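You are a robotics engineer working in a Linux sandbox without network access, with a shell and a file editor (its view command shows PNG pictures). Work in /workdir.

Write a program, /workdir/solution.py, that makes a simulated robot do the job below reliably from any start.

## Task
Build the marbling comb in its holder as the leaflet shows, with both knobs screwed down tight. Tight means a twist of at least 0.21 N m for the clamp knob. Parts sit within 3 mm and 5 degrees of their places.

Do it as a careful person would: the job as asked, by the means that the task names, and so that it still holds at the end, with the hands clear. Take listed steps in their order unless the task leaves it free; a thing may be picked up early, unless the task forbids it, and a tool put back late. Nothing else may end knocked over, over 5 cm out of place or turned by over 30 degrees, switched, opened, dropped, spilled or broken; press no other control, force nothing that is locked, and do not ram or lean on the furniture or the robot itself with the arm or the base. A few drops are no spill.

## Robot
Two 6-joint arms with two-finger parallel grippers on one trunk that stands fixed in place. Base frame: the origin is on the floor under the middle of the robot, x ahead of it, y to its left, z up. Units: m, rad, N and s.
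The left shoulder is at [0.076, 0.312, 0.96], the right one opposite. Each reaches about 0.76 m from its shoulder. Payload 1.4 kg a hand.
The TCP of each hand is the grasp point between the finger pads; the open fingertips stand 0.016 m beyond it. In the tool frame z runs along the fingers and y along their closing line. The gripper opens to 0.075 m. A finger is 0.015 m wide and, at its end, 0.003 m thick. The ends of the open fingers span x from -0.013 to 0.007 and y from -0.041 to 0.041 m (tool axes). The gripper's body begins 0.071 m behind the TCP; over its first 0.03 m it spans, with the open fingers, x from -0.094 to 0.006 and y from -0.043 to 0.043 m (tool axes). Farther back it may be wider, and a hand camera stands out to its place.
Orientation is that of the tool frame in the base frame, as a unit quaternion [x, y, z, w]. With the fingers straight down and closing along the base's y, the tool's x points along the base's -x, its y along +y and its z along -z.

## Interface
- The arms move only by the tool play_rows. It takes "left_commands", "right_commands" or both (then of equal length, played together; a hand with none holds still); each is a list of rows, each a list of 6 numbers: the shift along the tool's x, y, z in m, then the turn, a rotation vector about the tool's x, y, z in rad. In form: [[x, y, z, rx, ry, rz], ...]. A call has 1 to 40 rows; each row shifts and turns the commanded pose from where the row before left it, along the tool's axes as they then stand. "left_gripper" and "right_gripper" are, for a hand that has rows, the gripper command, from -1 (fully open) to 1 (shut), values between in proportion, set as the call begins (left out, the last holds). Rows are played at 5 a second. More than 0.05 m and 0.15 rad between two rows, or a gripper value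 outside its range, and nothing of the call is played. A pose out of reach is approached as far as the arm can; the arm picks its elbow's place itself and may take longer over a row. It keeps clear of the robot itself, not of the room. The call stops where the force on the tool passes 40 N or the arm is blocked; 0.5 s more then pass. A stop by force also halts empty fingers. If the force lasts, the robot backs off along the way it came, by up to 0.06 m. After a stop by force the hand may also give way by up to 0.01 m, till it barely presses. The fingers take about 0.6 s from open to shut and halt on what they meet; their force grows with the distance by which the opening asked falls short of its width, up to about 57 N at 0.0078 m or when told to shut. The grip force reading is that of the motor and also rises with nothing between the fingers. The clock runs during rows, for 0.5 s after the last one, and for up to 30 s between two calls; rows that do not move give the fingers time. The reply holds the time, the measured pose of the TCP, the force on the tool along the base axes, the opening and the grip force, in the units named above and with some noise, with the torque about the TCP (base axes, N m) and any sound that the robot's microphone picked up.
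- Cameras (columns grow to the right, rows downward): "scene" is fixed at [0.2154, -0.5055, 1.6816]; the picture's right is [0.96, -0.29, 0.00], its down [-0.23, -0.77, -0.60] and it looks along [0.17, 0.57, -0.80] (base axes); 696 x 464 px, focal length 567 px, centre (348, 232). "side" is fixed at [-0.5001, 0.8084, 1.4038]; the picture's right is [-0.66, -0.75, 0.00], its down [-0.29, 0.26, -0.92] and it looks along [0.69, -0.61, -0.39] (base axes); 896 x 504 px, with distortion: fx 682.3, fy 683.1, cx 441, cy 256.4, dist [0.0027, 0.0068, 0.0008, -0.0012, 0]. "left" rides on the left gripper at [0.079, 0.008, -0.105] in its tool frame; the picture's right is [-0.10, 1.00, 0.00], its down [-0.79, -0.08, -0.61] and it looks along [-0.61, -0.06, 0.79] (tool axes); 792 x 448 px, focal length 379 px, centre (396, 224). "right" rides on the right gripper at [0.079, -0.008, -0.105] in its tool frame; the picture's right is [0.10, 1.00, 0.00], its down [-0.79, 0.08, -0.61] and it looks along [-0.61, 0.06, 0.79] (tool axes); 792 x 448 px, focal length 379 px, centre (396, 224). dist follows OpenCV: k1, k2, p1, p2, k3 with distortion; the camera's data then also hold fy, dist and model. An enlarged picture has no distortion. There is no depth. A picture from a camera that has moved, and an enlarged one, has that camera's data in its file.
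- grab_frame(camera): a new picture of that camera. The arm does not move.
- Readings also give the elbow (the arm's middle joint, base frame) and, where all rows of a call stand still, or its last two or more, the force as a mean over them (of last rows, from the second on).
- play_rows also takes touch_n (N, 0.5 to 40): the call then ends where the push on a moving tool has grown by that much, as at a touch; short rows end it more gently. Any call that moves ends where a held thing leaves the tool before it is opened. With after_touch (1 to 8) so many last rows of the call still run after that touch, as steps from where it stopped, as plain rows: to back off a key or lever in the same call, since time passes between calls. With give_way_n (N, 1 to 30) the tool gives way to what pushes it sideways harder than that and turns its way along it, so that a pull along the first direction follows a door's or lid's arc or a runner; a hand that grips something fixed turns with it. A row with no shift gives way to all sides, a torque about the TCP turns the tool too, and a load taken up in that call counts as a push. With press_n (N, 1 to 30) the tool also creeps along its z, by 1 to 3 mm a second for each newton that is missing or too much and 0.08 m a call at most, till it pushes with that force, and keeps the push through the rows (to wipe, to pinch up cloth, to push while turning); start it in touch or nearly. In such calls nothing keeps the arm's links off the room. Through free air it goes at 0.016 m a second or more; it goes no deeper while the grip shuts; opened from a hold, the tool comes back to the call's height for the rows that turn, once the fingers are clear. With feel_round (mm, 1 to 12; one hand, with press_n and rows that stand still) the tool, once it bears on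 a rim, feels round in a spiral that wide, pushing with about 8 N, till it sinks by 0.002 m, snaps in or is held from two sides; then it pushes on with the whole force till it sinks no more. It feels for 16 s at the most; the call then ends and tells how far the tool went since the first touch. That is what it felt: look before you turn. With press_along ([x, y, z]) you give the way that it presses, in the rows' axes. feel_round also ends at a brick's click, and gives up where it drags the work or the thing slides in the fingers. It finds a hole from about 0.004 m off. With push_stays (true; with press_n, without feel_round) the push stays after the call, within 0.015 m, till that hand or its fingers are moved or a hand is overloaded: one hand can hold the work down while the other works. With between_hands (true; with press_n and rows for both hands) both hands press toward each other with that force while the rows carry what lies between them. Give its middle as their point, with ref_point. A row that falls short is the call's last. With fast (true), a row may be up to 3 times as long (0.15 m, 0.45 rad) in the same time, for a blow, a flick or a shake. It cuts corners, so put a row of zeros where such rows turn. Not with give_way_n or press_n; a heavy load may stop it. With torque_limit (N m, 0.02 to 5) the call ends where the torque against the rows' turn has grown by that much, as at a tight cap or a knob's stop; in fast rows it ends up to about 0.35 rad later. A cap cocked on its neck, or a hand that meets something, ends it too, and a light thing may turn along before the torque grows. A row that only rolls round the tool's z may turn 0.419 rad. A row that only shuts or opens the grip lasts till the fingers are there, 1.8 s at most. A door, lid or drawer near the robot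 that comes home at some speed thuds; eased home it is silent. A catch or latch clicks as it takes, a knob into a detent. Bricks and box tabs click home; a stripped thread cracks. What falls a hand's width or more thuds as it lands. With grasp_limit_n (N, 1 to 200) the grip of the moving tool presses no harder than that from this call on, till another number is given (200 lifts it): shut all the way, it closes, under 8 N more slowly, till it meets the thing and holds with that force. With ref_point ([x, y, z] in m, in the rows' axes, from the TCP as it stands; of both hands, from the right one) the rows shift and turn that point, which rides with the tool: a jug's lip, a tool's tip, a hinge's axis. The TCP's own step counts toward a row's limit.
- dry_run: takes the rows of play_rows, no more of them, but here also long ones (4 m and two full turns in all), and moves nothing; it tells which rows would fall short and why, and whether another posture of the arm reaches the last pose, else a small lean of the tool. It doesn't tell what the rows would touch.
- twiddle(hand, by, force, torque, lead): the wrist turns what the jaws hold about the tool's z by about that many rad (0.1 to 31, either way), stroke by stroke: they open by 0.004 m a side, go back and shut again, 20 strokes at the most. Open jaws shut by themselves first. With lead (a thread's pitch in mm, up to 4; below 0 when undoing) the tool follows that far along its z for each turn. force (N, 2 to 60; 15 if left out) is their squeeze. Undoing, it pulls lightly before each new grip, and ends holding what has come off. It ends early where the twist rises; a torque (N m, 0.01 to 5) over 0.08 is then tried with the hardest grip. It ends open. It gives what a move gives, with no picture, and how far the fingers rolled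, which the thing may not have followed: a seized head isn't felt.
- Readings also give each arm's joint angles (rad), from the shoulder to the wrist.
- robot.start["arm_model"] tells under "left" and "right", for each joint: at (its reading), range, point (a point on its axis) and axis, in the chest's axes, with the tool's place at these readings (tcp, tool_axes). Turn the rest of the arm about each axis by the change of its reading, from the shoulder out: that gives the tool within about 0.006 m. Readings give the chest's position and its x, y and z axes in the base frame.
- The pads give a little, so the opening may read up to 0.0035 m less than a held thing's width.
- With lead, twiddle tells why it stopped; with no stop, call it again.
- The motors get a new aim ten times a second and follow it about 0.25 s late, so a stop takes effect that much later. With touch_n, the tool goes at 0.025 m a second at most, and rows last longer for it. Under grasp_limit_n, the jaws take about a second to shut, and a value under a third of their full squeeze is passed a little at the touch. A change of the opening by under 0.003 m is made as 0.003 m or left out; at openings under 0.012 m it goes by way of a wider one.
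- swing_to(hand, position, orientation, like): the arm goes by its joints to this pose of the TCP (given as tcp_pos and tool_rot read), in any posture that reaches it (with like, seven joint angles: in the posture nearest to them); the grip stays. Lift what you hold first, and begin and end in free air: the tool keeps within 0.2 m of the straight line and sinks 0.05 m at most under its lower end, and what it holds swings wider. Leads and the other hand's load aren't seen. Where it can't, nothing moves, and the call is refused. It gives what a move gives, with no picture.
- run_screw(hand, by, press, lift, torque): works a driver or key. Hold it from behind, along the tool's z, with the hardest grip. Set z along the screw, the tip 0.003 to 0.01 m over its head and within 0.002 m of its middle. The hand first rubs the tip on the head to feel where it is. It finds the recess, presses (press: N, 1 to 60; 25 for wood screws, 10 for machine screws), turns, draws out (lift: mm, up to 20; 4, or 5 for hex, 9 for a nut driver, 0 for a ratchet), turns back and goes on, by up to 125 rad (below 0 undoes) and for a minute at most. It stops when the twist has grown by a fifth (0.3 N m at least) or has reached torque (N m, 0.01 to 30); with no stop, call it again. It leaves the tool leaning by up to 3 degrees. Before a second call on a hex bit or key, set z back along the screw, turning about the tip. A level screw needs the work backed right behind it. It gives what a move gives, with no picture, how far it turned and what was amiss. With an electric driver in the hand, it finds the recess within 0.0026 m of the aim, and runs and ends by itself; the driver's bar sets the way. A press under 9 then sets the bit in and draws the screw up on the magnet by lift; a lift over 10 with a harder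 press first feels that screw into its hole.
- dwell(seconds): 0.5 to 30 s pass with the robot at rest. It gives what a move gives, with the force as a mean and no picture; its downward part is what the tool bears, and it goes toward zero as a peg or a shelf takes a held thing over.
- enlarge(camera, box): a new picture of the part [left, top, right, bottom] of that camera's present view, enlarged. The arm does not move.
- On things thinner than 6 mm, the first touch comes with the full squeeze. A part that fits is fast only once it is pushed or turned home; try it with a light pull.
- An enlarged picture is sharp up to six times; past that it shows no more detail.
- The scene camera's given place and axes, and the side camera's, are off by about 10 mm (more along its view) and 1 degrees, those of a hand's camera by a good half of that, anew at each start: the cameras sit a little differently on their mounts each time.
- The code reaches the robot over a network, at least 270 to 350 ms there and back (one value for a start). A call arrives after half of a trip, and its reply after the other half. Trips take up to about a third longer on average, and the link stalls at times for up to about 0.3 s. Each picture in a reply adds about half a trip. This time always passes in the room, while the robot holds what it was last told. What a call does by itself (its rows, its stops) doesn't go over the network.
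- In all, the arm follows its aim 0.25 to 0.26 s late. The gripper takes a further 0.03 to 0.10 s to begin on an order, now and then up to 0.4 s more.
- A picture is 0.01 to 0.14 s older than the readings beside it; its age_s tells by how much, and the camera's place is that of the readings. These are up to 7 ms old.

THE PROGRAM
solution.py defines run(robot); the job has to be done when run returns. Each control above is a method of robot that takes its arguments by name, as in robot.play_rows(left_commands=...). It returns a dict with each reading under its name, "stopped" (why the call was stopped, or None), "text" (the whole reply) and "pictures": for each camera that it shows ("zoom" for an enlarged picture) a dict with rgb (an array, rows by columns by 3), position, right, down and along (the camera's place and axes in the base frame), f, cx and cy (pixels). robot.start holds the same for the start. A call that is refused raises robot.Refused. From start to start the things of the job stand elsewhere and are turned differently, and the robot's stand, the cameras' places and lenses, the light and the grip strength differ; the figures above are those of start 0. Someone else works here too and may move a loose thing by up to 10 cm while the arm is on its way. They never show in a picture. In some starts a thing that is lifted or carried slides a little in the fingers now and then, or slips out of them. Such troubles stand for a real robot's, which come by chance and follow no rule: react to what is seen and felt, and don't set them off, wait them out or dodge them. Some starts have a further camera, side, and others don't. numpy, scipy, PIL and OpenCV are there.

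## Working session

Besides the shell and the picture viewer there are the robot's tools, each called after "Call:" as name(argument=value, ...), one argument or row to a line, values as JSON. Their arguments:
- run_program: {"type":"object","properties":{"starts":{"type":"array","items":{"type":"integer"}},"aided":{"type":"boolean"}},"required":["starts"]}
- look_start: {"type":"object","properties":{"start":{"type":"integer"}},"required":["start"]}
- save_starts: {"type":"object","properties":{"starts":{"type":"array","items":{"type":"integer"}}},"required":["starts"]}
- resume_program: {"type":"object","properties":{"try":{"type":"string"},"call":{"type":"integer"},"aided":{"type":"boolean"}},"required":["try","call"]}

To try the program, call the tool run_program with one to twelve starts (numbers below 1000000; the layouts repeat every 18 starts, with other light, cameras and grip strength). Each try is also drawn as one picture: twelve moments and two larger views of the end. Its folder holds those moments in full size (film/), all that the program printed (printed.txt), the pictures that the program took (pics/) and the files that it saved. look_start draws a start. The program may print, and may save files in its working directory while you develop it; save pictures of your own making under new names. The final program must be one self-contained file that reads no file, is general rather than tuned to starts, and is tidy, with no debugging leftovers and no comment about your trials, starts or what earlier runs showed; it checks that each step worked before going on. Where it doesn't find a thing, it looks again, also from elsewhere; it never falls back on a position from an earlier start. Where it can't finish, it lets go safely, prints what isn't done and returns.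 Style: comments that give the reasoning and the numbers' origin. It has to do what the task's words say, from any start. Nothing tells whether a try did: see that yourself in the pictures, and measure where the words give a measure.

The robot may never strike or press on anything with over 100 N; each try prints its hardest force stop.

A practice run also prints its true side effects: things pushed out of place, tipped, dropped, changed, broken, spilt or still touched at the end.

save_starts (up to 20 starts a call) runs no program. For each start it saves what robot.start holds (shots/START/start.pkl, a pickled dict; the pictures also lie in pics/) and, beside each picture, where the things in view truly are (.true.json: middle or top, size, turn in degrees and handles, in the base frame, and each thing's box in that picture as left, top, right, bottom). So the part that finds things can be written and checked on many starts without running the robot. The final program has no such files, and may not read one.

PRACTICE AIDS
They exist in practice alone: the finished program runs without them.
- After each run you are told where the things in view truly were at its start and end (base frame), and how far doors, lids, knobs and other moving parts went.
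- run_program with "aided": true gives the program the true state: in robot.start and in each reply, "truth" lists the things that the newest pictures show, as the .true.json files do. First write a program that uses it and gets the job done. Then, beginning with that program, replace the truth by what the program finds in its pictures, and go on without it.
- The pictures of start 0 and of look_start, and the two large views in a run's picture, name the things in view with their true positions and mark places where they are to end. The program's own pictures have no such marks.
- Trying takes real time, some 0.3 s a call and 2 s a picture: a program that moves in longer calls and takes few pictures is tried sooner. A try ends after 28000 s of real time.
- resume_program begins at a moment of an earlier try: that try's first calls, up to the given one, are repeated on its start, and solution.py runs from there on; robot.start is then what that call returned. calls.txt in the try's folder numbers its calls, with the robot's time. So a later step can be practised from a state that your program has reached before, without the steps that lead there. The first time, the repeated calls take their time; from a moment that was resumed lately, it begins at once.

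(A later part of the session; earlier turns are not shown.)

View /workdir/v/k.png

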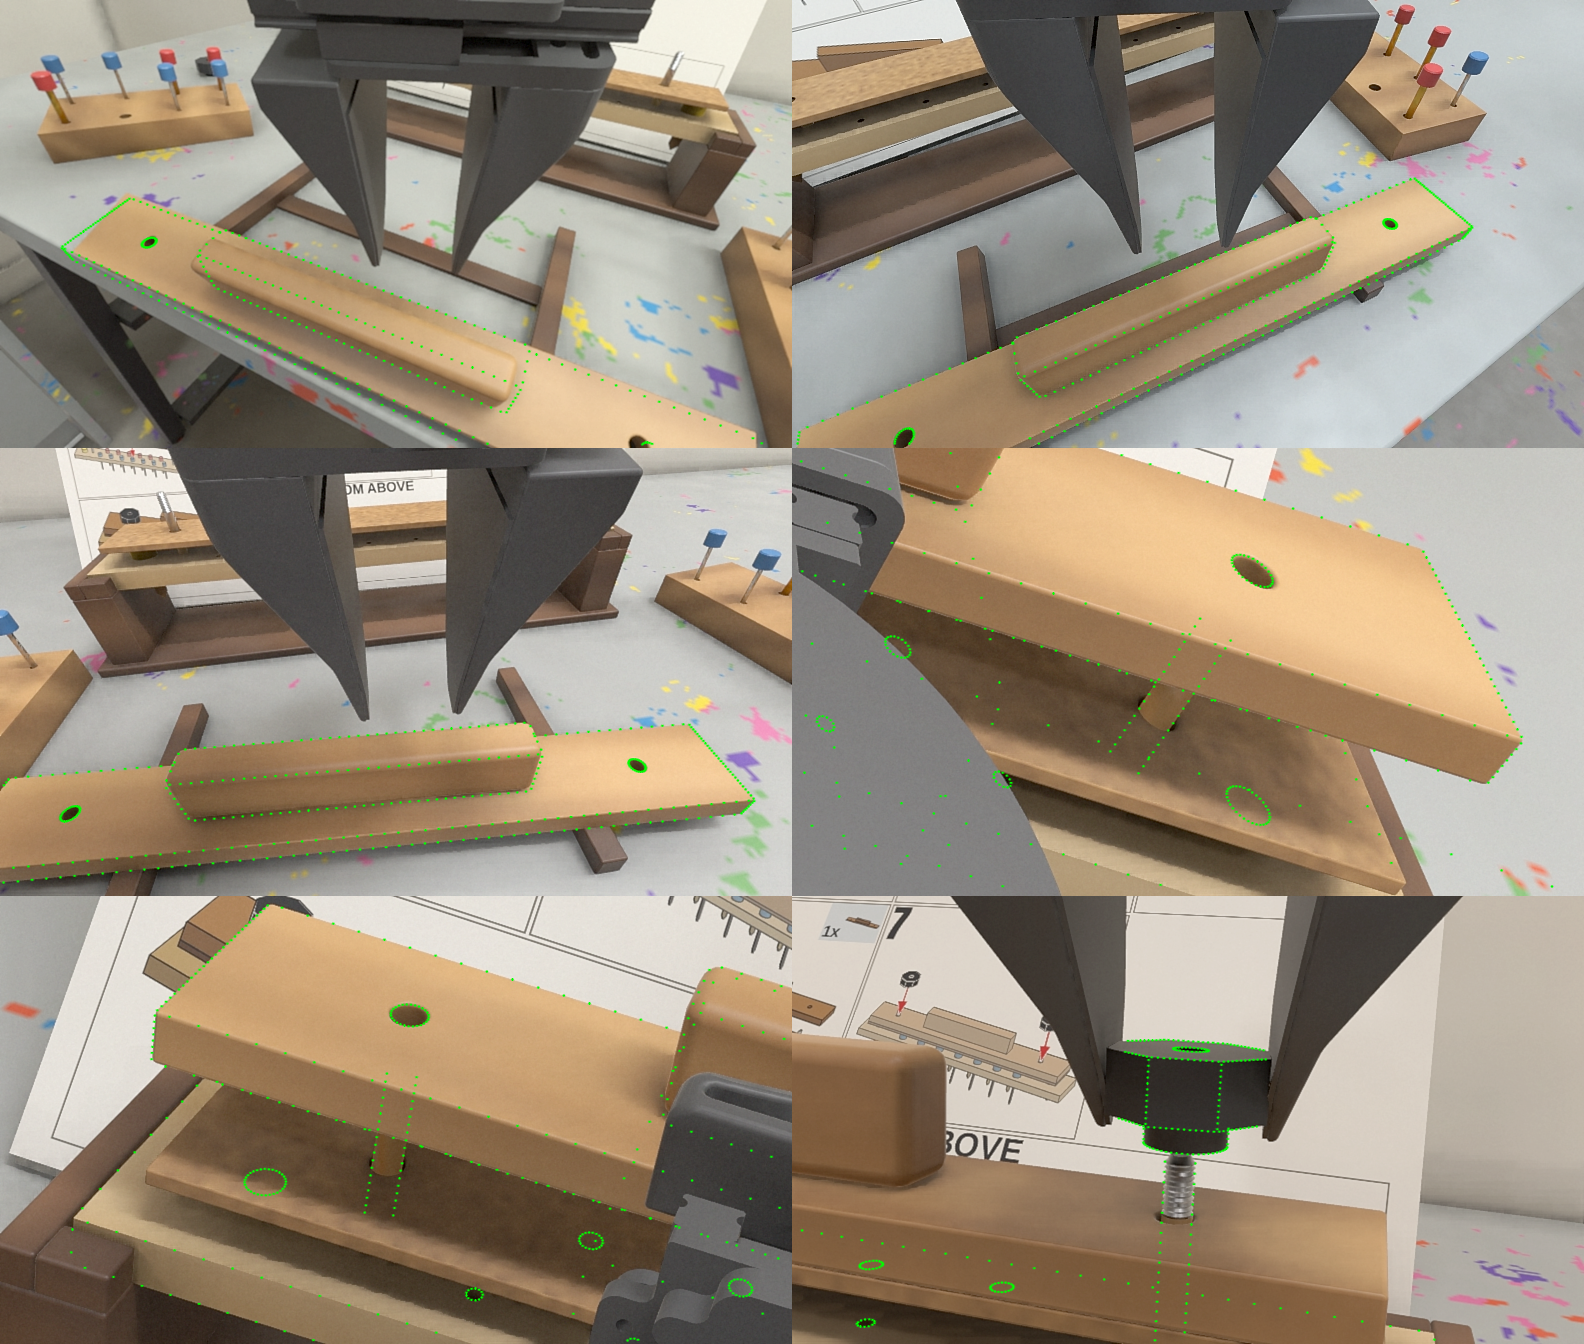

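```bash
cd /workdir && wc -l src/* && ls dev runs | head -150
```

```text
   40 src/05_dev.py
  298 src/10_geometry.py
  263 src/20_vision.py
   93 src/25_parts.py
  323 src/30_arm.py
  286 src/40_bench.py
  277 src/50_handling.py
  187 src/60_building.py
 1767 total
dev:
all.sh
common.py
e1.py
e10.py
e11.py
e2.py
e3.py
e4.py
e5.py
e6.py
e7.py
e8.py
e9.py
ed.py
fake.py
kin.py
kin0.py
lg.sh
lib0.py
o1.txt
o2.txt
old_pins.py
sol.py
sv.py
t1.py
t10.py
t11.py
t12.py
t13.py
t14.py
t15.py
t16.py
t17.py
t18.py
t19.py
t2.py
t20.py
t21.py
t22.py
t23.py
t24.py
t25.py
t26.py
t27.py
t28.py
t29.py
t3.py
t30.py
t31.py
t32.py
t33.py
t34.py
t35.py
t36.py
t37.py
t38.py
t39.py
t4.py
t40.py
t41.py
t5.py
t6.py
t7.py
t8.py
t9.py
vis0.py

runs:
002_start9
003_start0
004_start0
004_start1
004_start2
004_start3
005_start14
006_start14
007_start0
007_start14
007_start4
007_start9
008_start0
008_start1
008_start2
008_start3
008_start4
008_start5
008_start6
008_start7
008_start8
009_start10
009_start11
009_start12
009_start13
009_start14
009_start15
009_start16
009_start17
009_start9
010_start0
010_start4
010_start9
011_start18
011_start19
011_start20
011_start21
011_start22
011_start23
011_start24
011_start25
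011_start26
012_start21
012_start27
012_start28
012_start29
012_start30
012_start31
012_start32
012_start33
012_start34
012_start35
013_start30
014_start0
014_start12
014_start9
015_start0
015_start10
015_start15
016_start1
016_start3
017_start15
017_start3
017_start4
017_start7
018_start12
018_start15
018_start5
018_start7
019_start12
019_start15
019_start5
019_start7
```

```bash
cd /workdir && cat src/00* src/05_dev.py src/10_geometry.py
```

```text
import pickle as _pickle, time as _time, os as _os  # DEV
import numpy as _np  # DEV
_np.set_printoptions(precision=4, suppress=True, linewidth=200)  # DEV
_LOG = None  # DEV
_VIEWS = []  # DEV
_ONLINE = [False]  # DEV
def note(*a):  # DEV
    global _LOG  # DEV
    if not _ONLINE[0]: return print(*a) if _os.environ.get('V') else None  # DEV
    _LOG = _LOG or open('log.txt', 'w')  # DEV
    print(*a, file=_LOG, flush=True)  # DEV
def keep_view(v, mount):  # DEV
    _VIEWS.append(dict(side=v.side, angles=v.angles, opening=v.opening, p=v.pose.p, R=v.pose.R, white=v.white, mount=(mount.p, mount.R)))  # DEV
    v.number = len(_VIEWS) - 1; note('view', v.number)  # DEV
    if _ONLINE[0]: _pickle.dump(_VIEWS, open('views.pkl', 'wb'))  # DEV
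def dump_views(name, views, **more):  # DEV
    _pickle.dump(dict(views=[dict(side=v.side, p=v.pose.p, R=v.pose.R, f=v.f, c=v.centre, white=v.white, covered=_np.packbits(v.covered), rgb=v.rgb) for v in views], **more), open(name, 'wb'))  # DEV
UNITS = _np.r_[[1e-3] * 3, [_np.pi / 180] * 3]  # DEV
_KEPT = []  # DEV
def keep(view, *things):  # DEV
    _KEPT.append((view.number, [(t.shape.name, t.pose.p, t.pose.R) for t in things]))  # DEV
    if _ONLINE[0]: _pickle.dump(_KEPT, open('kept.pkl', 'wb'))  # DEV
class Counting:  # DEV
    def __init__(s, robot): s.robot, s.start, s.Refused, s.calls = robot, robot.start, robot.Refused, 0  # DEV
    def __getattr__(s, name):  # DEV
        def call(**k):  # DEV
            s.calls += 1; s.last = getattr(s.robot, name)(**k); return s.last  # DEV
        return call  # DEV
def checkpoint(b, name):  # DEV
    P = lambda T: (_np.array(T.p), _np.array(T.R)); T = lambda t: t and (t.shape.name, P(t.pose))  # DEV
    calls = getattr(b.arms['left'].robot, 'calls', 0); note('CHECKPOINT', name, calls)  # DEV
    arms = {h: dict(offsets=a.offsets, white=a.white, width=a.width, picture_shift=a.picture_shift, mount=P(a.mount), aim=P(a.aim), load=T(a.load), lens={k: v for k, v in a.lens.items() if k != 'rgb'}) for h, a in b.arms.items()}  # DEV
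    if _ONLINE[0]: _pickle.dump(dict(calls=calls, arms=arms, holder=P(b.holder.pose), loose=list(map(T, b.loose)), fitted=list(map(T, b.fitted)), leaflet=T(b.leaflet), at_work=[a.side for a in b.at_work]), open(f'state_{name}.pkl', 'wb'))  # DEV
def restore(kind, robot, d):  # DEV
    S = {x.name: x for x in list(globals().values()) if isinstance(x, Shape)}; T = lambda t: t and Thing(S[t[0]], Pose(*t[1]))  # DEV
    robot.start = dict(robot.dwell(seconds=0.5), pictures={h: dict(a['lens'], rgb=_np.full((448, 792, 3), 128, _np.uint8)) for h, a in d['arms'].items()})  # DEV
    b = kind(robot); robot.calls += d['calls']  # DEV
    for h, a in d['arms'].items(): vars(b.arms[h]).update(a, mount=Pose(*a['mount']), aim=Pose(*a['aim']), load=T(a['load']), lens=robot.start['pictures'][h])  # DEV
    b.calibration.holder, b.loose, b.fitted, b.leaflet, b.at_work = Pose(*d['holder']), list(map(T, d['loose'])), list(map(T, d['fitted'])), T(d['leaflet']), {b.arms[h] for h in d['at_work']}  # DEV
    return b  # DEV
import collections
import functools
import itertools

import cv2
import numpy as np
from scipy.optimize import linear_sum_assignment
from scipy.spatial import cKDTree
from scipy.spatial.transform import Rotation

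MM = 1e-3
DEG = np.pi / 180
UP = np.array([0.0, 0.0, 1.0])
SIDE = {"left": 1, "right": -1}


class Trouble(Exception):
    """A step did not work; the caller looks again and tries anew."""


# ---------------------------------------------------------------- geometry

def unit(v):
    v = np.asarray(v, float)
    return v / np.maximum(np.linalg.norm(v, axis=-1, keepdims=True), 1e-12)


def norm(v):
    return np.linalg.norm(v, axis=-1)


def turn(vector):
    """Rotation matrices of rotation vectors."""
    vector = np.asarray(vector, float)
    matrices = Rotation.from_rotvec(vector.reshape(-1, 3)).as_matrix()
    return matrices.reshape(vector.shape + (3,))


def turn_vector(matrix):
    return Rotation.from_matrix(matrix.reshape(-1, 3, 3)).as_rotvec().reshape(matrix.shape[:-1])


def about(axis, angle):
    """Rotation matrices about the x (0), y (1) or z (2) axis."""
    return turn(np.multiply.outer(angle, np.eye(3)[axis]))


def wrap(angle, period=2 * np.pi):
    return (angle + period / 2) % period - period / 2


def bearing(v):
    return np.arctan2(v[..., 1], v[..., 0])


def grid(*axes):
    return np.stack(np.meshgrid(*axes, indexing="ij"), -1).reshape(-1, len(axes))


class Pose:
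    """A rigid placement, or a stack of them; `@` applies it to a pose or to points."""

    def __init__(self, p=(0, 0, 0), R=np.eye(3)):
        p, R = np.asarray(p, float), np.asarray(R, float)
        stack = np.broadcast_shapes(p.shape[:-1], R.shape[:-2])
        self.p, self.R = np.broadcast_to(p, stack + (3,)), np.broadcast_to(R, stack + (3, 3))

    def __matmul__(self, other):
        if isinstance(other, Pose):
            return Pose(self.p + (self.R @ other.p[..., None])[..., 0], self.R @ other.R)
        points = np.asarray(other, float)
        if points.ndim == 1:
            return self.p + self.R @ points
        return points @ np.swapaxes(self.R, -1, -2) + self.p[..., None, :]

    def __add__(self, shift):
        return Pose(self.p + shift, self.R)

    def __getitem__(self, index):
        return Pose(self.p[index], self.R[index])

    @property
    def inv(self):
        back = np.swapaxes(self.R, -1, -2)
        return Pose(-(back @ self.p[..., None])[..., 0], back)

    @property
    def yaw(self):
        return bearing(self.R[..., 0])

    def turned(self, vector, centre):
        """This pose swung by a rotation vector round a fixed point."""
        R = turn(vector)
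        return Pose(centre + (R @ (self.p - centre)[..., None])[..., 0], R @ self.R)

    def minus(self, other):
        """Shift and rotation vector that lead from the other pose to this one."""
        return np.concatenate([self.p - other.p, turn_vector(self.R @ np.swapaxes(other.R, -1, -2))], -1)


def level(p, yaw=0.0):
    return Pose(p, about(2, yaw))


def hand_turn(heading, tilt):
    """Tool axes with a level closing line and the fingers tilted from straight down toward `heading`."""
    return about(2, heading) @ about(1, np.pi - np.asarray(tilt))


def jacobian(function, x):
    here = function(x)
    return np.column_stack([(function(x + 1e-6 * e) - here) / 1e-6 for e in np.eye(len(x))])


def gauss_newton(residuals, x, steps=4):
    """Least squares on residuals given in standard deviations (those beyond 3 count ever less).

    Returns the solution and its covariance.
    """
    x = np.array(x, float)
    for _ in range(steps):
        r = residuals(x)
        J = jacobian(residuals, x)
        weighted = J.T / np.hypot(1, r / 3)
        x -= np.linalg.solve(weighted @ J, weighted @ r)
    return x, np.linalg.inv(weighted @ J)


RANDOM = np.random.default_rng(0)


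def anneal(score, spread, count=3000, rounds=7):
    """The best-scoring vector within +-spread, by random search in shrinking steps."""
    spread = np.asarray(spread, float)
    x = RANDOM.uniform(-1, 1, (4 * count, len(spread))) * spread
    for k in range(rounds):
        best = x[np.argsort(-score(x))[:60]]
        x = best[RANDOM.integers(60, size=count)] + RANDOM.normal(size=(count, len(spread))) * spread * 0.2 * 0.6 ** k
        x[:60] = best
    scores = score(x)
    return x[scores.argmax()], scores.max()


# ---------------------------------------------------------------- solids
# A solid gives the edges that a camera at `eye` sees (points and tangents), tells which
# points it hides, and how far points are from it.

def line_points(a, b, step):
    n = int(np.clip(round(norm(b - a) / step), 2, 60))  # long edges must not outvote the short ones
    return a + (np.arange(n)[:, None] + 0.5) / n * (b - a), np.tile(unit(b - a), (n, 1))


def spaced(a, b, step=5 * MM):
    return np.linspace(a, b, int(np.linalg.norm(b - a) / step) + 2)


def arc_points(centre, radius, first, last, step):
    n = max(4, int(round((last - first) * radius / step)))
    a = first + (last - first) * (np.arange(n) + 0.5) / n
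    return centre + radius * np.c_[np.cos(a), np.sin(a), 0 * a], np.c_[-np.sin(a), np.cos(a), 0 * a]


def polygon(radius, corners, centre=(0, 0)):
    """A regular polygon whose flats are `radius` from its middle, one of them facing +x."""
    a = 2 * np.pi * (np.arange(corners) + 0.5) / corners
    return np.c_[np.cos(a), np.sin(a)] * radius / np.cos(np.pi / corners) + centre


class Prism:
    """An upright prism on a convex, counter-clockwise polygon."""

    def __init__(self, corners, foot, top, step=6 * MM):
        self.corners, self.foot, self.top, self.step = np.array(corners, float), foot, top, step
        sides = unit(np.roll(self.corners, -1, 0) - self.corners)
        outward = np.c_[sides[:, 1], -sides[:, 0], np.zeros(len(sides))]
        self.normals = np.vstack([outward, UP, -UP])
        self.offsets = np.r_[(outward[:, :2] * self.corners).sum(1), top, -foot]

    def edges(self, eye):
        facing, n, found = self.normals @ eye > self.offsets, len(self.corners), []
        for i in range(n):
            a, b = self.corners[i], self.corners[(i + 1) % n]
            for other, start, end in ((n, np.r_[a, self.top], np.r_[b, self.top]),
                                      (n + 1, np.r_[a, self.foot], np.r_[b, self.foot]),
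                                      ((i - 1) % n, np.r_[a, self.foot], np.r_[a, self.top])):
                if facing[i] or facing[other]:
                    found.append(line_points(start, end, self.step))
        return found

    def hides(self, eye, points, margin):
        room, speed = self.offsets + margin - points @ self.normals.T, (eye - points) @ self.normals.T
        t = room / np.where(np.abs(speed) < 1e-12, 1e-12, speed)
        return np.where(speed < 0, t, 0).max(1).clip(0) < np.where(speed >= 0, t, 1).min(1).clip(None, 1)

    def distance(self, points):
        beyond = points @ self.normals.T - self.offsets
        side, end = beyond[..., :-2].max(-1), beyond[..., -2:].max(-1)
        return np.where((side > 0) & (end > 0), np.hypot(side, end), np.maximum(side, end))

    def skin(self):
        """Points on the sides and top, 5 mm apart at most: too close for a fingertip to pass between."""
        ring = np.vstack([spaced(a, b) for a, b in zip(self.corners, np.roll(self.corners, -1, 0))])
        top = grid(*map(spaced, self.corners.min(0), self.corners.max(0)), [self.top])
        sides = [np.c_[ring, np.full(len(ring), z)] for z in spaced(self.foot, self.top)]
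        return np.vstack(sides + [top[self.distance(top) < 1e-6]])


def box(xs, ys, zs, step=6):
    """A box from its extents in mm."""
    (x0, x1), (y0, y1), (z0, z1) = (np.sort(v) * MM for v in (xs, ys, zs))
    return Prism([(x0, y0), (x1, y0), (x1, y1), (x0, y1)], z0, z1, step * MM)


class Rod(Prism):
    """An upright cylinder, or a cone with two radii (foot, top); sizes in mm."""

    def __init__(self, radii, zs, centre=(0, 0), rims=(True, True), step=1.0):
        self.radii, self.rims = np.broadcast_to(radii, 2) * MM, rims
        self.centre = np.r_[centre, 0] * MM
        outline = polygon(0.97 * self.radii.min(), 12, self.centre[:2])
        super().__init__(outline, zs[0] * MM, zs[1] * MM, step * MM)

    def edges(self, eye):
        v, found = eye - self.centre, []
        slope = (self.radii[1] - self.radii[0]) / (self.top - self.foot)
        cosine = (self.radii[0] + slope * (v[2] - self.foot)) / np.hypot(v[0], v[1])
        facing, half = bearing(v), np.arccos(np.clip(cosine, -1, 1))
        ends = self.centre + self.foot * UP, self.centre + self.top * UP
        if abs(cosine) < 1:
            for a in (facing - half, facing + half):
                out = np.array([np.cos(a), np.sin(a), 0])
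                found.append(line_points(ends[0] + self.radii[0] * out, ends[1] + self.radii[1] * out, self.step))
        for end, radius, whole, drawn in zip(ends, self.radii, (v[2] < self.foot, v[2] > self.top), self.rims):
            seen = np.pi if whole else half
            if drawn and seen > 0:
                found.append(arc_points(end, radius, facing - seen, facing + seen, self.step))
        return found


class Mark:
    """Something that shows edges but has no body."""

    def hides(self, eye, points, margin):
        return np.zeros(len(points), bool)

    def distance(self, points):
        return np.ones(points.shape[:-1])

    def skin(self):
        return np.zeros((0, 3))


class Hole(Mark):
    """The rim of a hole in a top face; sizes in mm."""

    def __init__(self, centre, radius):
        self.centre, self.radius = np.array(centre) * MM, radius * MM

    def edges(self, eye):
        return [arc_points(self.centre, self.radius, 0, 2 * np.pi, 0.8 * MM)] if eye[2] > self.centre[2] else []


class Wire(Mark):
    """A line through given points that shows as an edge from wherever it is looked at."""

    def __init__(self, points, step):
        self.points, self.step = points, step

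    def edges(self, eye):
        return [line_points(a, b, self.step) for a, b in zip(self.points, self.points[1:])]


class Shape:
    """Solids that make up one kind of thing, and patches (colour, points) that help to find it."""

    def __init__(self, name, solids, patches=()):
        self.name, self.solids, self.patches = name, solids, patches
        skin = np.vstack([solid.skin() for solid in solids])
        self.skin = skin[np.unique((skin / (1.5 * MM)).round(), axis=0, return_index=True)[1]]


class Thing:
    """A shape at a pose."""

    def __init__(self, shape, pose):
        self.shape, self.pose = shape, pose

    def at(self, pose):
        return Thing(self.shape, pose)

    def hides(self, eye, points, margin=0.7 * MM):
        back = self.pose.inv
        eye, points = back @ eye, back @ points
        return np.any([solid.hides(eye, points, margin) for solid in self.shape.solids], 0)

    def distance(self, points):
        points = self.pose.inv @ points
        return np.min([solid.distance(points) for solid in self.shape.solids], 0)cat: 'src/00*': No such file or directory
```

```bash
cd /workdir && cat src/20_vision.py
```

```text
# ---------------------------------------------------------------- pictures

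class View:
    """A picture with the pose of its camera (x to the right, y down, z along the view)."""

    def __init__(self, picture, pose=None, white=None):
        self.rgb, self.f = picture["rgb"], picture["f"]
        self.centre = np.array([picture["cx"], picture["cy"]]) - 0.5
        self.size = np.array(self.rgb.shape[1::-1])
        axes = np.column_stack([picture["right"], picture["down"], picture["along"]])
        self.pose = pose or Pose(picture["position"], turn(turn_vector(axes)))
        self.covered = np.zeros(self.rgb.shape[:2], bool)
        self.white = self.find_white() if white is None else white
        self.layers = {}

    def find_white(self):
        """The colour of the bright, neutral surfaces: it takes out exposure and colour cast."""
        pixels = self.rgb[:self.size[1] * 6 // 10:4, ::4].reshape(-1, 3) + 4.0
        neutral = np.abs(np.diff(np.log(pixels))).max(1) < 0.2
        neutral &= pixels[:, 1] > 0.5 * np.percentile(pixels[:, 1], 80)
        return np.median(pixels[neutral] if neutral.any() else pixels, 0)

    def project(self, points):
        local = self.pose.inv @ points
        return self.centre + self.f * local[..., :2] / np.maximum(local[..., 2:], MM)

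    def ray(self, pixels):
        flat = (np.asarray(pixels, float) - self.centre) / self.f
        return np.concatenate([flat, np.ones_like(flat[..., :1])], -1) @ self.pose.R.T

    def on_level(self, pixels, height):
        ray = self.ray(pixels)
        return self.pose.p + ray * (height - self.pose.p[2]) / np.minimum(ray[..., 2:], -1e-3)

    def shows(self, pixels, margin=2):
        """Whether pixels lie in the picture and are not behind the fingers."""
        inside = np.all((pixels >= margin) & (pixels <= self.size - 1 - margin), -1)
        at = np.where(inside[..., None], pixels + 0.5, 0).astype(int)
        return inside & ~self.covered[at[..., 1], at[..., 0]]

    def layer(self, name):
        """The smoothed picture ("rgb"), its "tint", the way its "edges" run, or its match with a named colour."""
        if name not in self.layers:
            if name == "rgb":
                image = cv2.GaussianBlur(self.rgb.astype(np.float32), (0, 0), 0.7)
            elif name == "tint":
                red, green, blue = np.moveaxis(np.log((self.layer("rgb") + 4) / self.white), -1, 0)
                image = np.dstack([red - green, green - blue, green])
            elif name == "edges":  # doubled angles, so that blurring keeps lines and cancels speckle
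                dx, dy = (cv2.Sobel(np.sqrt(self.layer("rgb")), -1, *order) for order in ((1, 0), (0, 1)))
                strength = (dx * dx + dy * dy).sum(-1, keepdims=True)
                image = np.dstack([(dx * dx - dy * dy).sum(-1), 2 * (dx * dy).sum(-1)]) / (strength + 6)
                image = 2 * cv2.GaussianBlur(image, (0, 0), 2.5)
            elif name.startswith("not "):
                image = 1 - self.layer(name[4:])
            else:
                tint, spread = COLOURS[name]
                image = np.exp(-0.5 * (((self.layer("tint") - tint) / spread) ** 2).sum(-1) ** 2 / 4)
            self.layers[name] = image.astype(np.float32)
        return self.layers[name]

    def sample(self, name, pixels):
        image, flat = self.layer(name), np.asarray(pixels, np.float32).reshape(-1, 2)
        rows = np.resize(flat, (len(flat) // 1000 + 1, 1000, 2))  # cv2.remap takes no long rows
        values = cv2.remap(image, rows, None, cv2.INTER_LINEAR, borderMode=cv2.BORDER_REPLICATE)
        return values.reshape((-1,) + image.shape[2:])[:len(flat)].reshape(np.shape(pixels)[:-1] + image.shape[2:])


def outline(view, thing, others=()):
    """Points and tangents, in the thing's frame, of those of its edges that the view shows."""
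    eye = thing.pose.inv @ view.pose.p
    points, tangents = map(np.concatenate, zip(*[edge for solid in thing.shape.solids for edge in solid.edges(eye)]))
    placed = thing.pose @ points
    seen = view.shows(view.project(placed), 3) & ~thing.hides(view.pose.p, placed, -0.3 * MM)
    for other in others:
        seen[seen] = ~other.hides(view.pose.p, placed[seen])
    return points[seen], tangents[seen]


def find_edges(view, points, tangents, reach):
    """Across each outline point: its normal, and the place and strength of up to three steps in colour."""
    pixels = view.project(points)
    along = unit(view.project(points + 1e-4 * tangents) - pixels)
    normals = np.c_[-along[:, 1], along[:, 0]]
    steps = np.arange(-reach - 1.5, reach + 1.6, 0.5)
    scan = pixels[:, None] + steps[:, None] * normals[:, None]
    colours = sum(view.sample("rgb", scan + k * along[:, None]) for k in (-1, 0, 1)) / 3
    slope = norm(colours[:, 2:] - colours[:, :-2])
    before, here, after = slope[:, :-2], slope[:, 1:-1], slope[:, 2:]
    peak = (here >= before) & (here > after) & (here > np.maximum(2.5, 0.2 * slope.max(1, keepdims=True)))
    places = steps[2:-2] + 0.25 * (before - after) / np.minimum(before - 2 * here + after, -1e-6)
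    best = np.argsort(-(peak * np.sqrt(here) * np.exp(-0.5 * (places / reach) ** 2)), 1)[:, :3]
    places, strengths = (np.take_along_axis(v, best, 1) for v in (places, here * peak))
    return normals, (pixels * normals).sum(1)[:, None] + places, strengths


Fit = collections.namedtuple("Fit", "pose share count score information")


def as_root(spread):
    return np.diag(spread) if np.ndim(spread) == 1 else spread


def track(views, thing, spread, reaches=(6, 4, 2.5), others=(), pivot=None, start=None):
    """Pulls a thing's outline onto the edges in the views, beginning at `start` or at its own pose.

    `spread` is how far its own pose may be off (shift and turn round `pivot`, base axes; six standard
    deviations or a root of their covariance), and `reaches` how many pixels to search in each round.
    The fit tells what share and count of the outline's points then lie on an edge.
    """
    slack = max(1.0, views[0].f / 950)  # in a much enlarged picture, the models' own errors exceed a pixel
    root = as_root(spread)
    pose, stiffness = start or thing.pose, np.linalg.inv(root @ root.T)
    pivot = np.zeros(3) if pivot is None else thing.pose.inv @ pivot
    for reach in reaches:
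        scans = []
        for view in views:
            points, tangents = outline(view, thing.at(pose), others)
            if len(points):
                scans.append((view, points) + find_edges(view, pose @ points, tangents @ pose.R.T, reach * slack))
        for step in range(1, 6):
            width, centre = slack * max(0.9, reach * 0.55 ** step), pose @ pivot
            drift = np.r_[centre - thing.pose @ pivot, pose.minus(thing.pose)[3:]]
            information, pull, misses = stiffness.copy(), -stiffness @ drift, [[np.inf]]
            for view, points, normals, places, strengths in scans:
                placed = pose @ points
                local = view.pose.inv @ placed
                gaps = places - (view.project(placed) * normals).sum(1)[:, None]
                weights = np.minimum(strengths / 12, 1) / (1 + (gaps / width) ** 2) ** 2
                pick = np.arange(len(gaps)), weights.argmax(1)
                across = np.c_[normals, -(normals * local[:, :2]).sum(1) / local[:, 2]] * view.f / local[:, 2:]
                across = across @ view.pose.R.T
                J = np.c_[across, np.cross(placed - centre, across)]
                weighted = J.T * weights[pick] / width ** 2
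                information += weighted @ J
                pull += weighted @ gaps[pick]
                misses.append(np.where(strengths[pick] > 0, np.abs(gaps[pick]) / slack, np.inf))
            change = np.linalg.solve(information, pull)
            pose = pose.turned(change[3:], centre) + change[:3]
    misses = np.concatenate(misses)
    score = np.mean(1 / (1 + misses ** 2)) - 0.003 * drift @ stiffness @ drift
    return Fit(pose, np.mean(misses < 1.2), np.sum(misses < 1.2), score, information)


def polish(views, thing, spread, others, pivot, start, tries=10):
    """Tracks, then tries again from shaken poses: the few edges that tell a thing's range are easily mistaken."""
    root = as_root(spread)
    best = track(views, thing, root, (6, 4, 2.5), others, pivot, start)
    for _ in range(tries):
        shake = np.linalg.inv(best.information / 12 ** 2 + np.linalg.inv(root @ root.T))
        change = np.linalg.cholesky(shake) @ RANDOM.normal(size=6)
        start = best.pose.turned(change[3:], best.pose @ (thing.pose.inv @ pivot)) + change[:3]
        best = max(best, track(views, thing, root, (4, 2.5), others, pivot, start), key=lambda fit: fit.score)
    return best


def colour_match(view, poses, patches, unseen=0.3):
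    """For a stack of poses of a thing: how well its patches show their colours."""
    total = 0
    for colour, points in patches:
        pixels = view.project(poses @ points)
        total = total + np.where(view.shows(pixels), view.sample(colour, pixels), unseen).mean(-1)
    return total / len(patches)


def locate(views, thing, spread, others=(), pivot=None, by_colour=True, tries=10):
    """Finds a thing that may be too far off for tracking: by its colours, then by the run of its edges."""
    root, pivot, patches = as_root(spread), thing.pose.p if pivot is None else pivot, by_colour and thing.shape.patches

    def poses(x):
        change = x @ root.T
        return thing.pose.turned(change[..., 3:], pivot) + change[..., :3]

    def colours(x):
        return np.mean([colour_match(view, poses(x), patches) for view in views], 0) if patches else 0

    start = anneal(colours, [3] * 6, rounds=3)[0] if patches else np.zeros(6)
    probes = []
    for view in views:
        points, tangents = outline(view, thing.at(poses(start)), others)
        if len(points) > 10:
            pixels = view.project(poses(start) @ points)
            along = unit(view.project(poses(start) @ (points + 1e-4 * tangents)) - pixels)
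            share = np.minimum(norm(np.diff(pixels, axis=0, append=pixels[-1:])), 6) ** 2
            pick = RANDOM.choice(len(points), 160 // len(views), p=share / share.sum())
            x, y = along[pick].T
            probes.append((view, points[pick], np.c_[y * y - x * x, -2 * x * y]))

    def score(x):
        total = colours(start + x) - 0.003 * ((start + x) ** 2).sum(-1)
        for view, points, ways in probes:
            pixels = view.project(poses(start + x) @ points)
            total += ((view.sample("edges", pixels) * ways).sum(-1).clip(0) * view.shows(pixels)).mean(-1) / len(probes)
        return total

    change, _ = anneal(score, [1.5 if patches else 3] * 6, 1500, 8)
    return polish(views, thing, 1.5 * root, others, pivot, poses(start + change), tries)


class Scan:
    """Level maps of where a colour shows in all views at once: a thing stands out only at its own height."""

    STEP, CORNER, CELLS = 2 * MM, np.array([0.05, -0.8]), (500, 800)

    def __init__(self, views, screens):
        self.views, self.maps, self.masks = views, {}, []
        for view in views:
            hidden = view.covered.astype(np.uint8)
            for points in screens:
                ahead = points[(view.pose.inv @ points)[:, 2] > 0.02]
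                if len(ahead):
                    cv2.fillConvexPoly(hidden, cv2.convexHull(view.project(ahead).round().astype(np.int32)), 1)
            self.masks.append(1 - hidden.astype(np.float32))

    def map(self, colour, height):
        key = colour, round(height / (4 * MM))
        if colour.startswith("not "):
            return 1 - self.map(colour[4:], height)
        if key not in self.maps:
            total, weight = np.zeros((2,) + self.CELLS, np.float32)
            rows, columns = np.indices(self.CELLS, np.float32, sparse=True)
            for view, mask in zip(self.views, self.masks):
                lens = np.array([[view.f, 0, view.centre[0]], [0, view.f, view.centre[1]], [0, 0, 1]])
                corner = np.r_[self.CORNER, key[1] * 4 * MM] - view.pose.p
                H = lens @ view.pose.R.T @ np.column_stack([(0, self.STEP, 0), (self.STEP, 0, 0), corner])
                seen, match = (cv2.warpPerspective(image, H, self.CELLS[::-1], flags=cv2.WARP_INVERSE_MAP | cv2.INTER_LINEAR)
                               for image in (mask, view.layer(colour)))
                depth = H[2, 0] * columns + H[2, 1] * rows + H[2, 2]
                seen *= (depth > 0.05) * 0.3 / np.maximum(depth, 0.2)  # a view from 0.3 m counts as one
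                total += seen * match
                weight += seen
            self.maps[key] = (total / (weight + 0.4)).ravel()
        return self.maps[key]

    def search(self, shape, rests, least, taken=()):
        """Yields (score, thing), best first, for a shape in any of the resting poses shifted over the table."""
        found = []
        for rest in rests:
            inner = np.zeros(self.CELLS, bool)
            inner[100:-100, 100:-100] = True
            if len(shape.skin) > 500:  # large things can do with a coarser grid
                inner[::2] = inner[:, ::2] = False
            cells = np.flatnonzero(inner.ravel() & (self.map(shape.patches[0][0], rest.p[2]) > 0.3))
            score = 1
            for colour, points in shape.patches:
                placed = rest @ points
                shifts = (placed[:, :2] / self.STEP).round().astype(int) @ [self.CELLS[1], 1]
                maps = {z: self.map(colour, z) for z in set(placed[:, 2].round(3))}
                score = score * np.mean([maps[z][cells + k] for k, z in zip(shifts, placed[:, 2].round(3))], 0)
            found += [(score[k], cells[k], rest) for k in np.flatnonzero(score > least)]
        found.sort(key=lambda entry: -entry[0])
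        poses = Pose(np.array([np.r_[self.CORNER + self.STEP * np.array(divmod(cell, self.CELLS[1])), rest.p[2]]
                               for _, cell, rest in found]).reshape(-1, 3), np.array([rest.R for *_, rest in found]).reshape(-1, 3, 3))
        cores = poses @ shape.patches[0][1][::len(shape.patches[0][1]) // 20 + 1]
        free = np.ones(len(found), bool)
        while True:
            for thing in taken:  # no two things share their colour's patch
                free[free] = (thing.distance(cores[free]) < 6 * MM).mean(-1) < 0.15
            if not free.any():
                return
            taken = [Thing(shape, poses[free.argmax()])]
            yield found[free.argmax()][0], taken[0]
```

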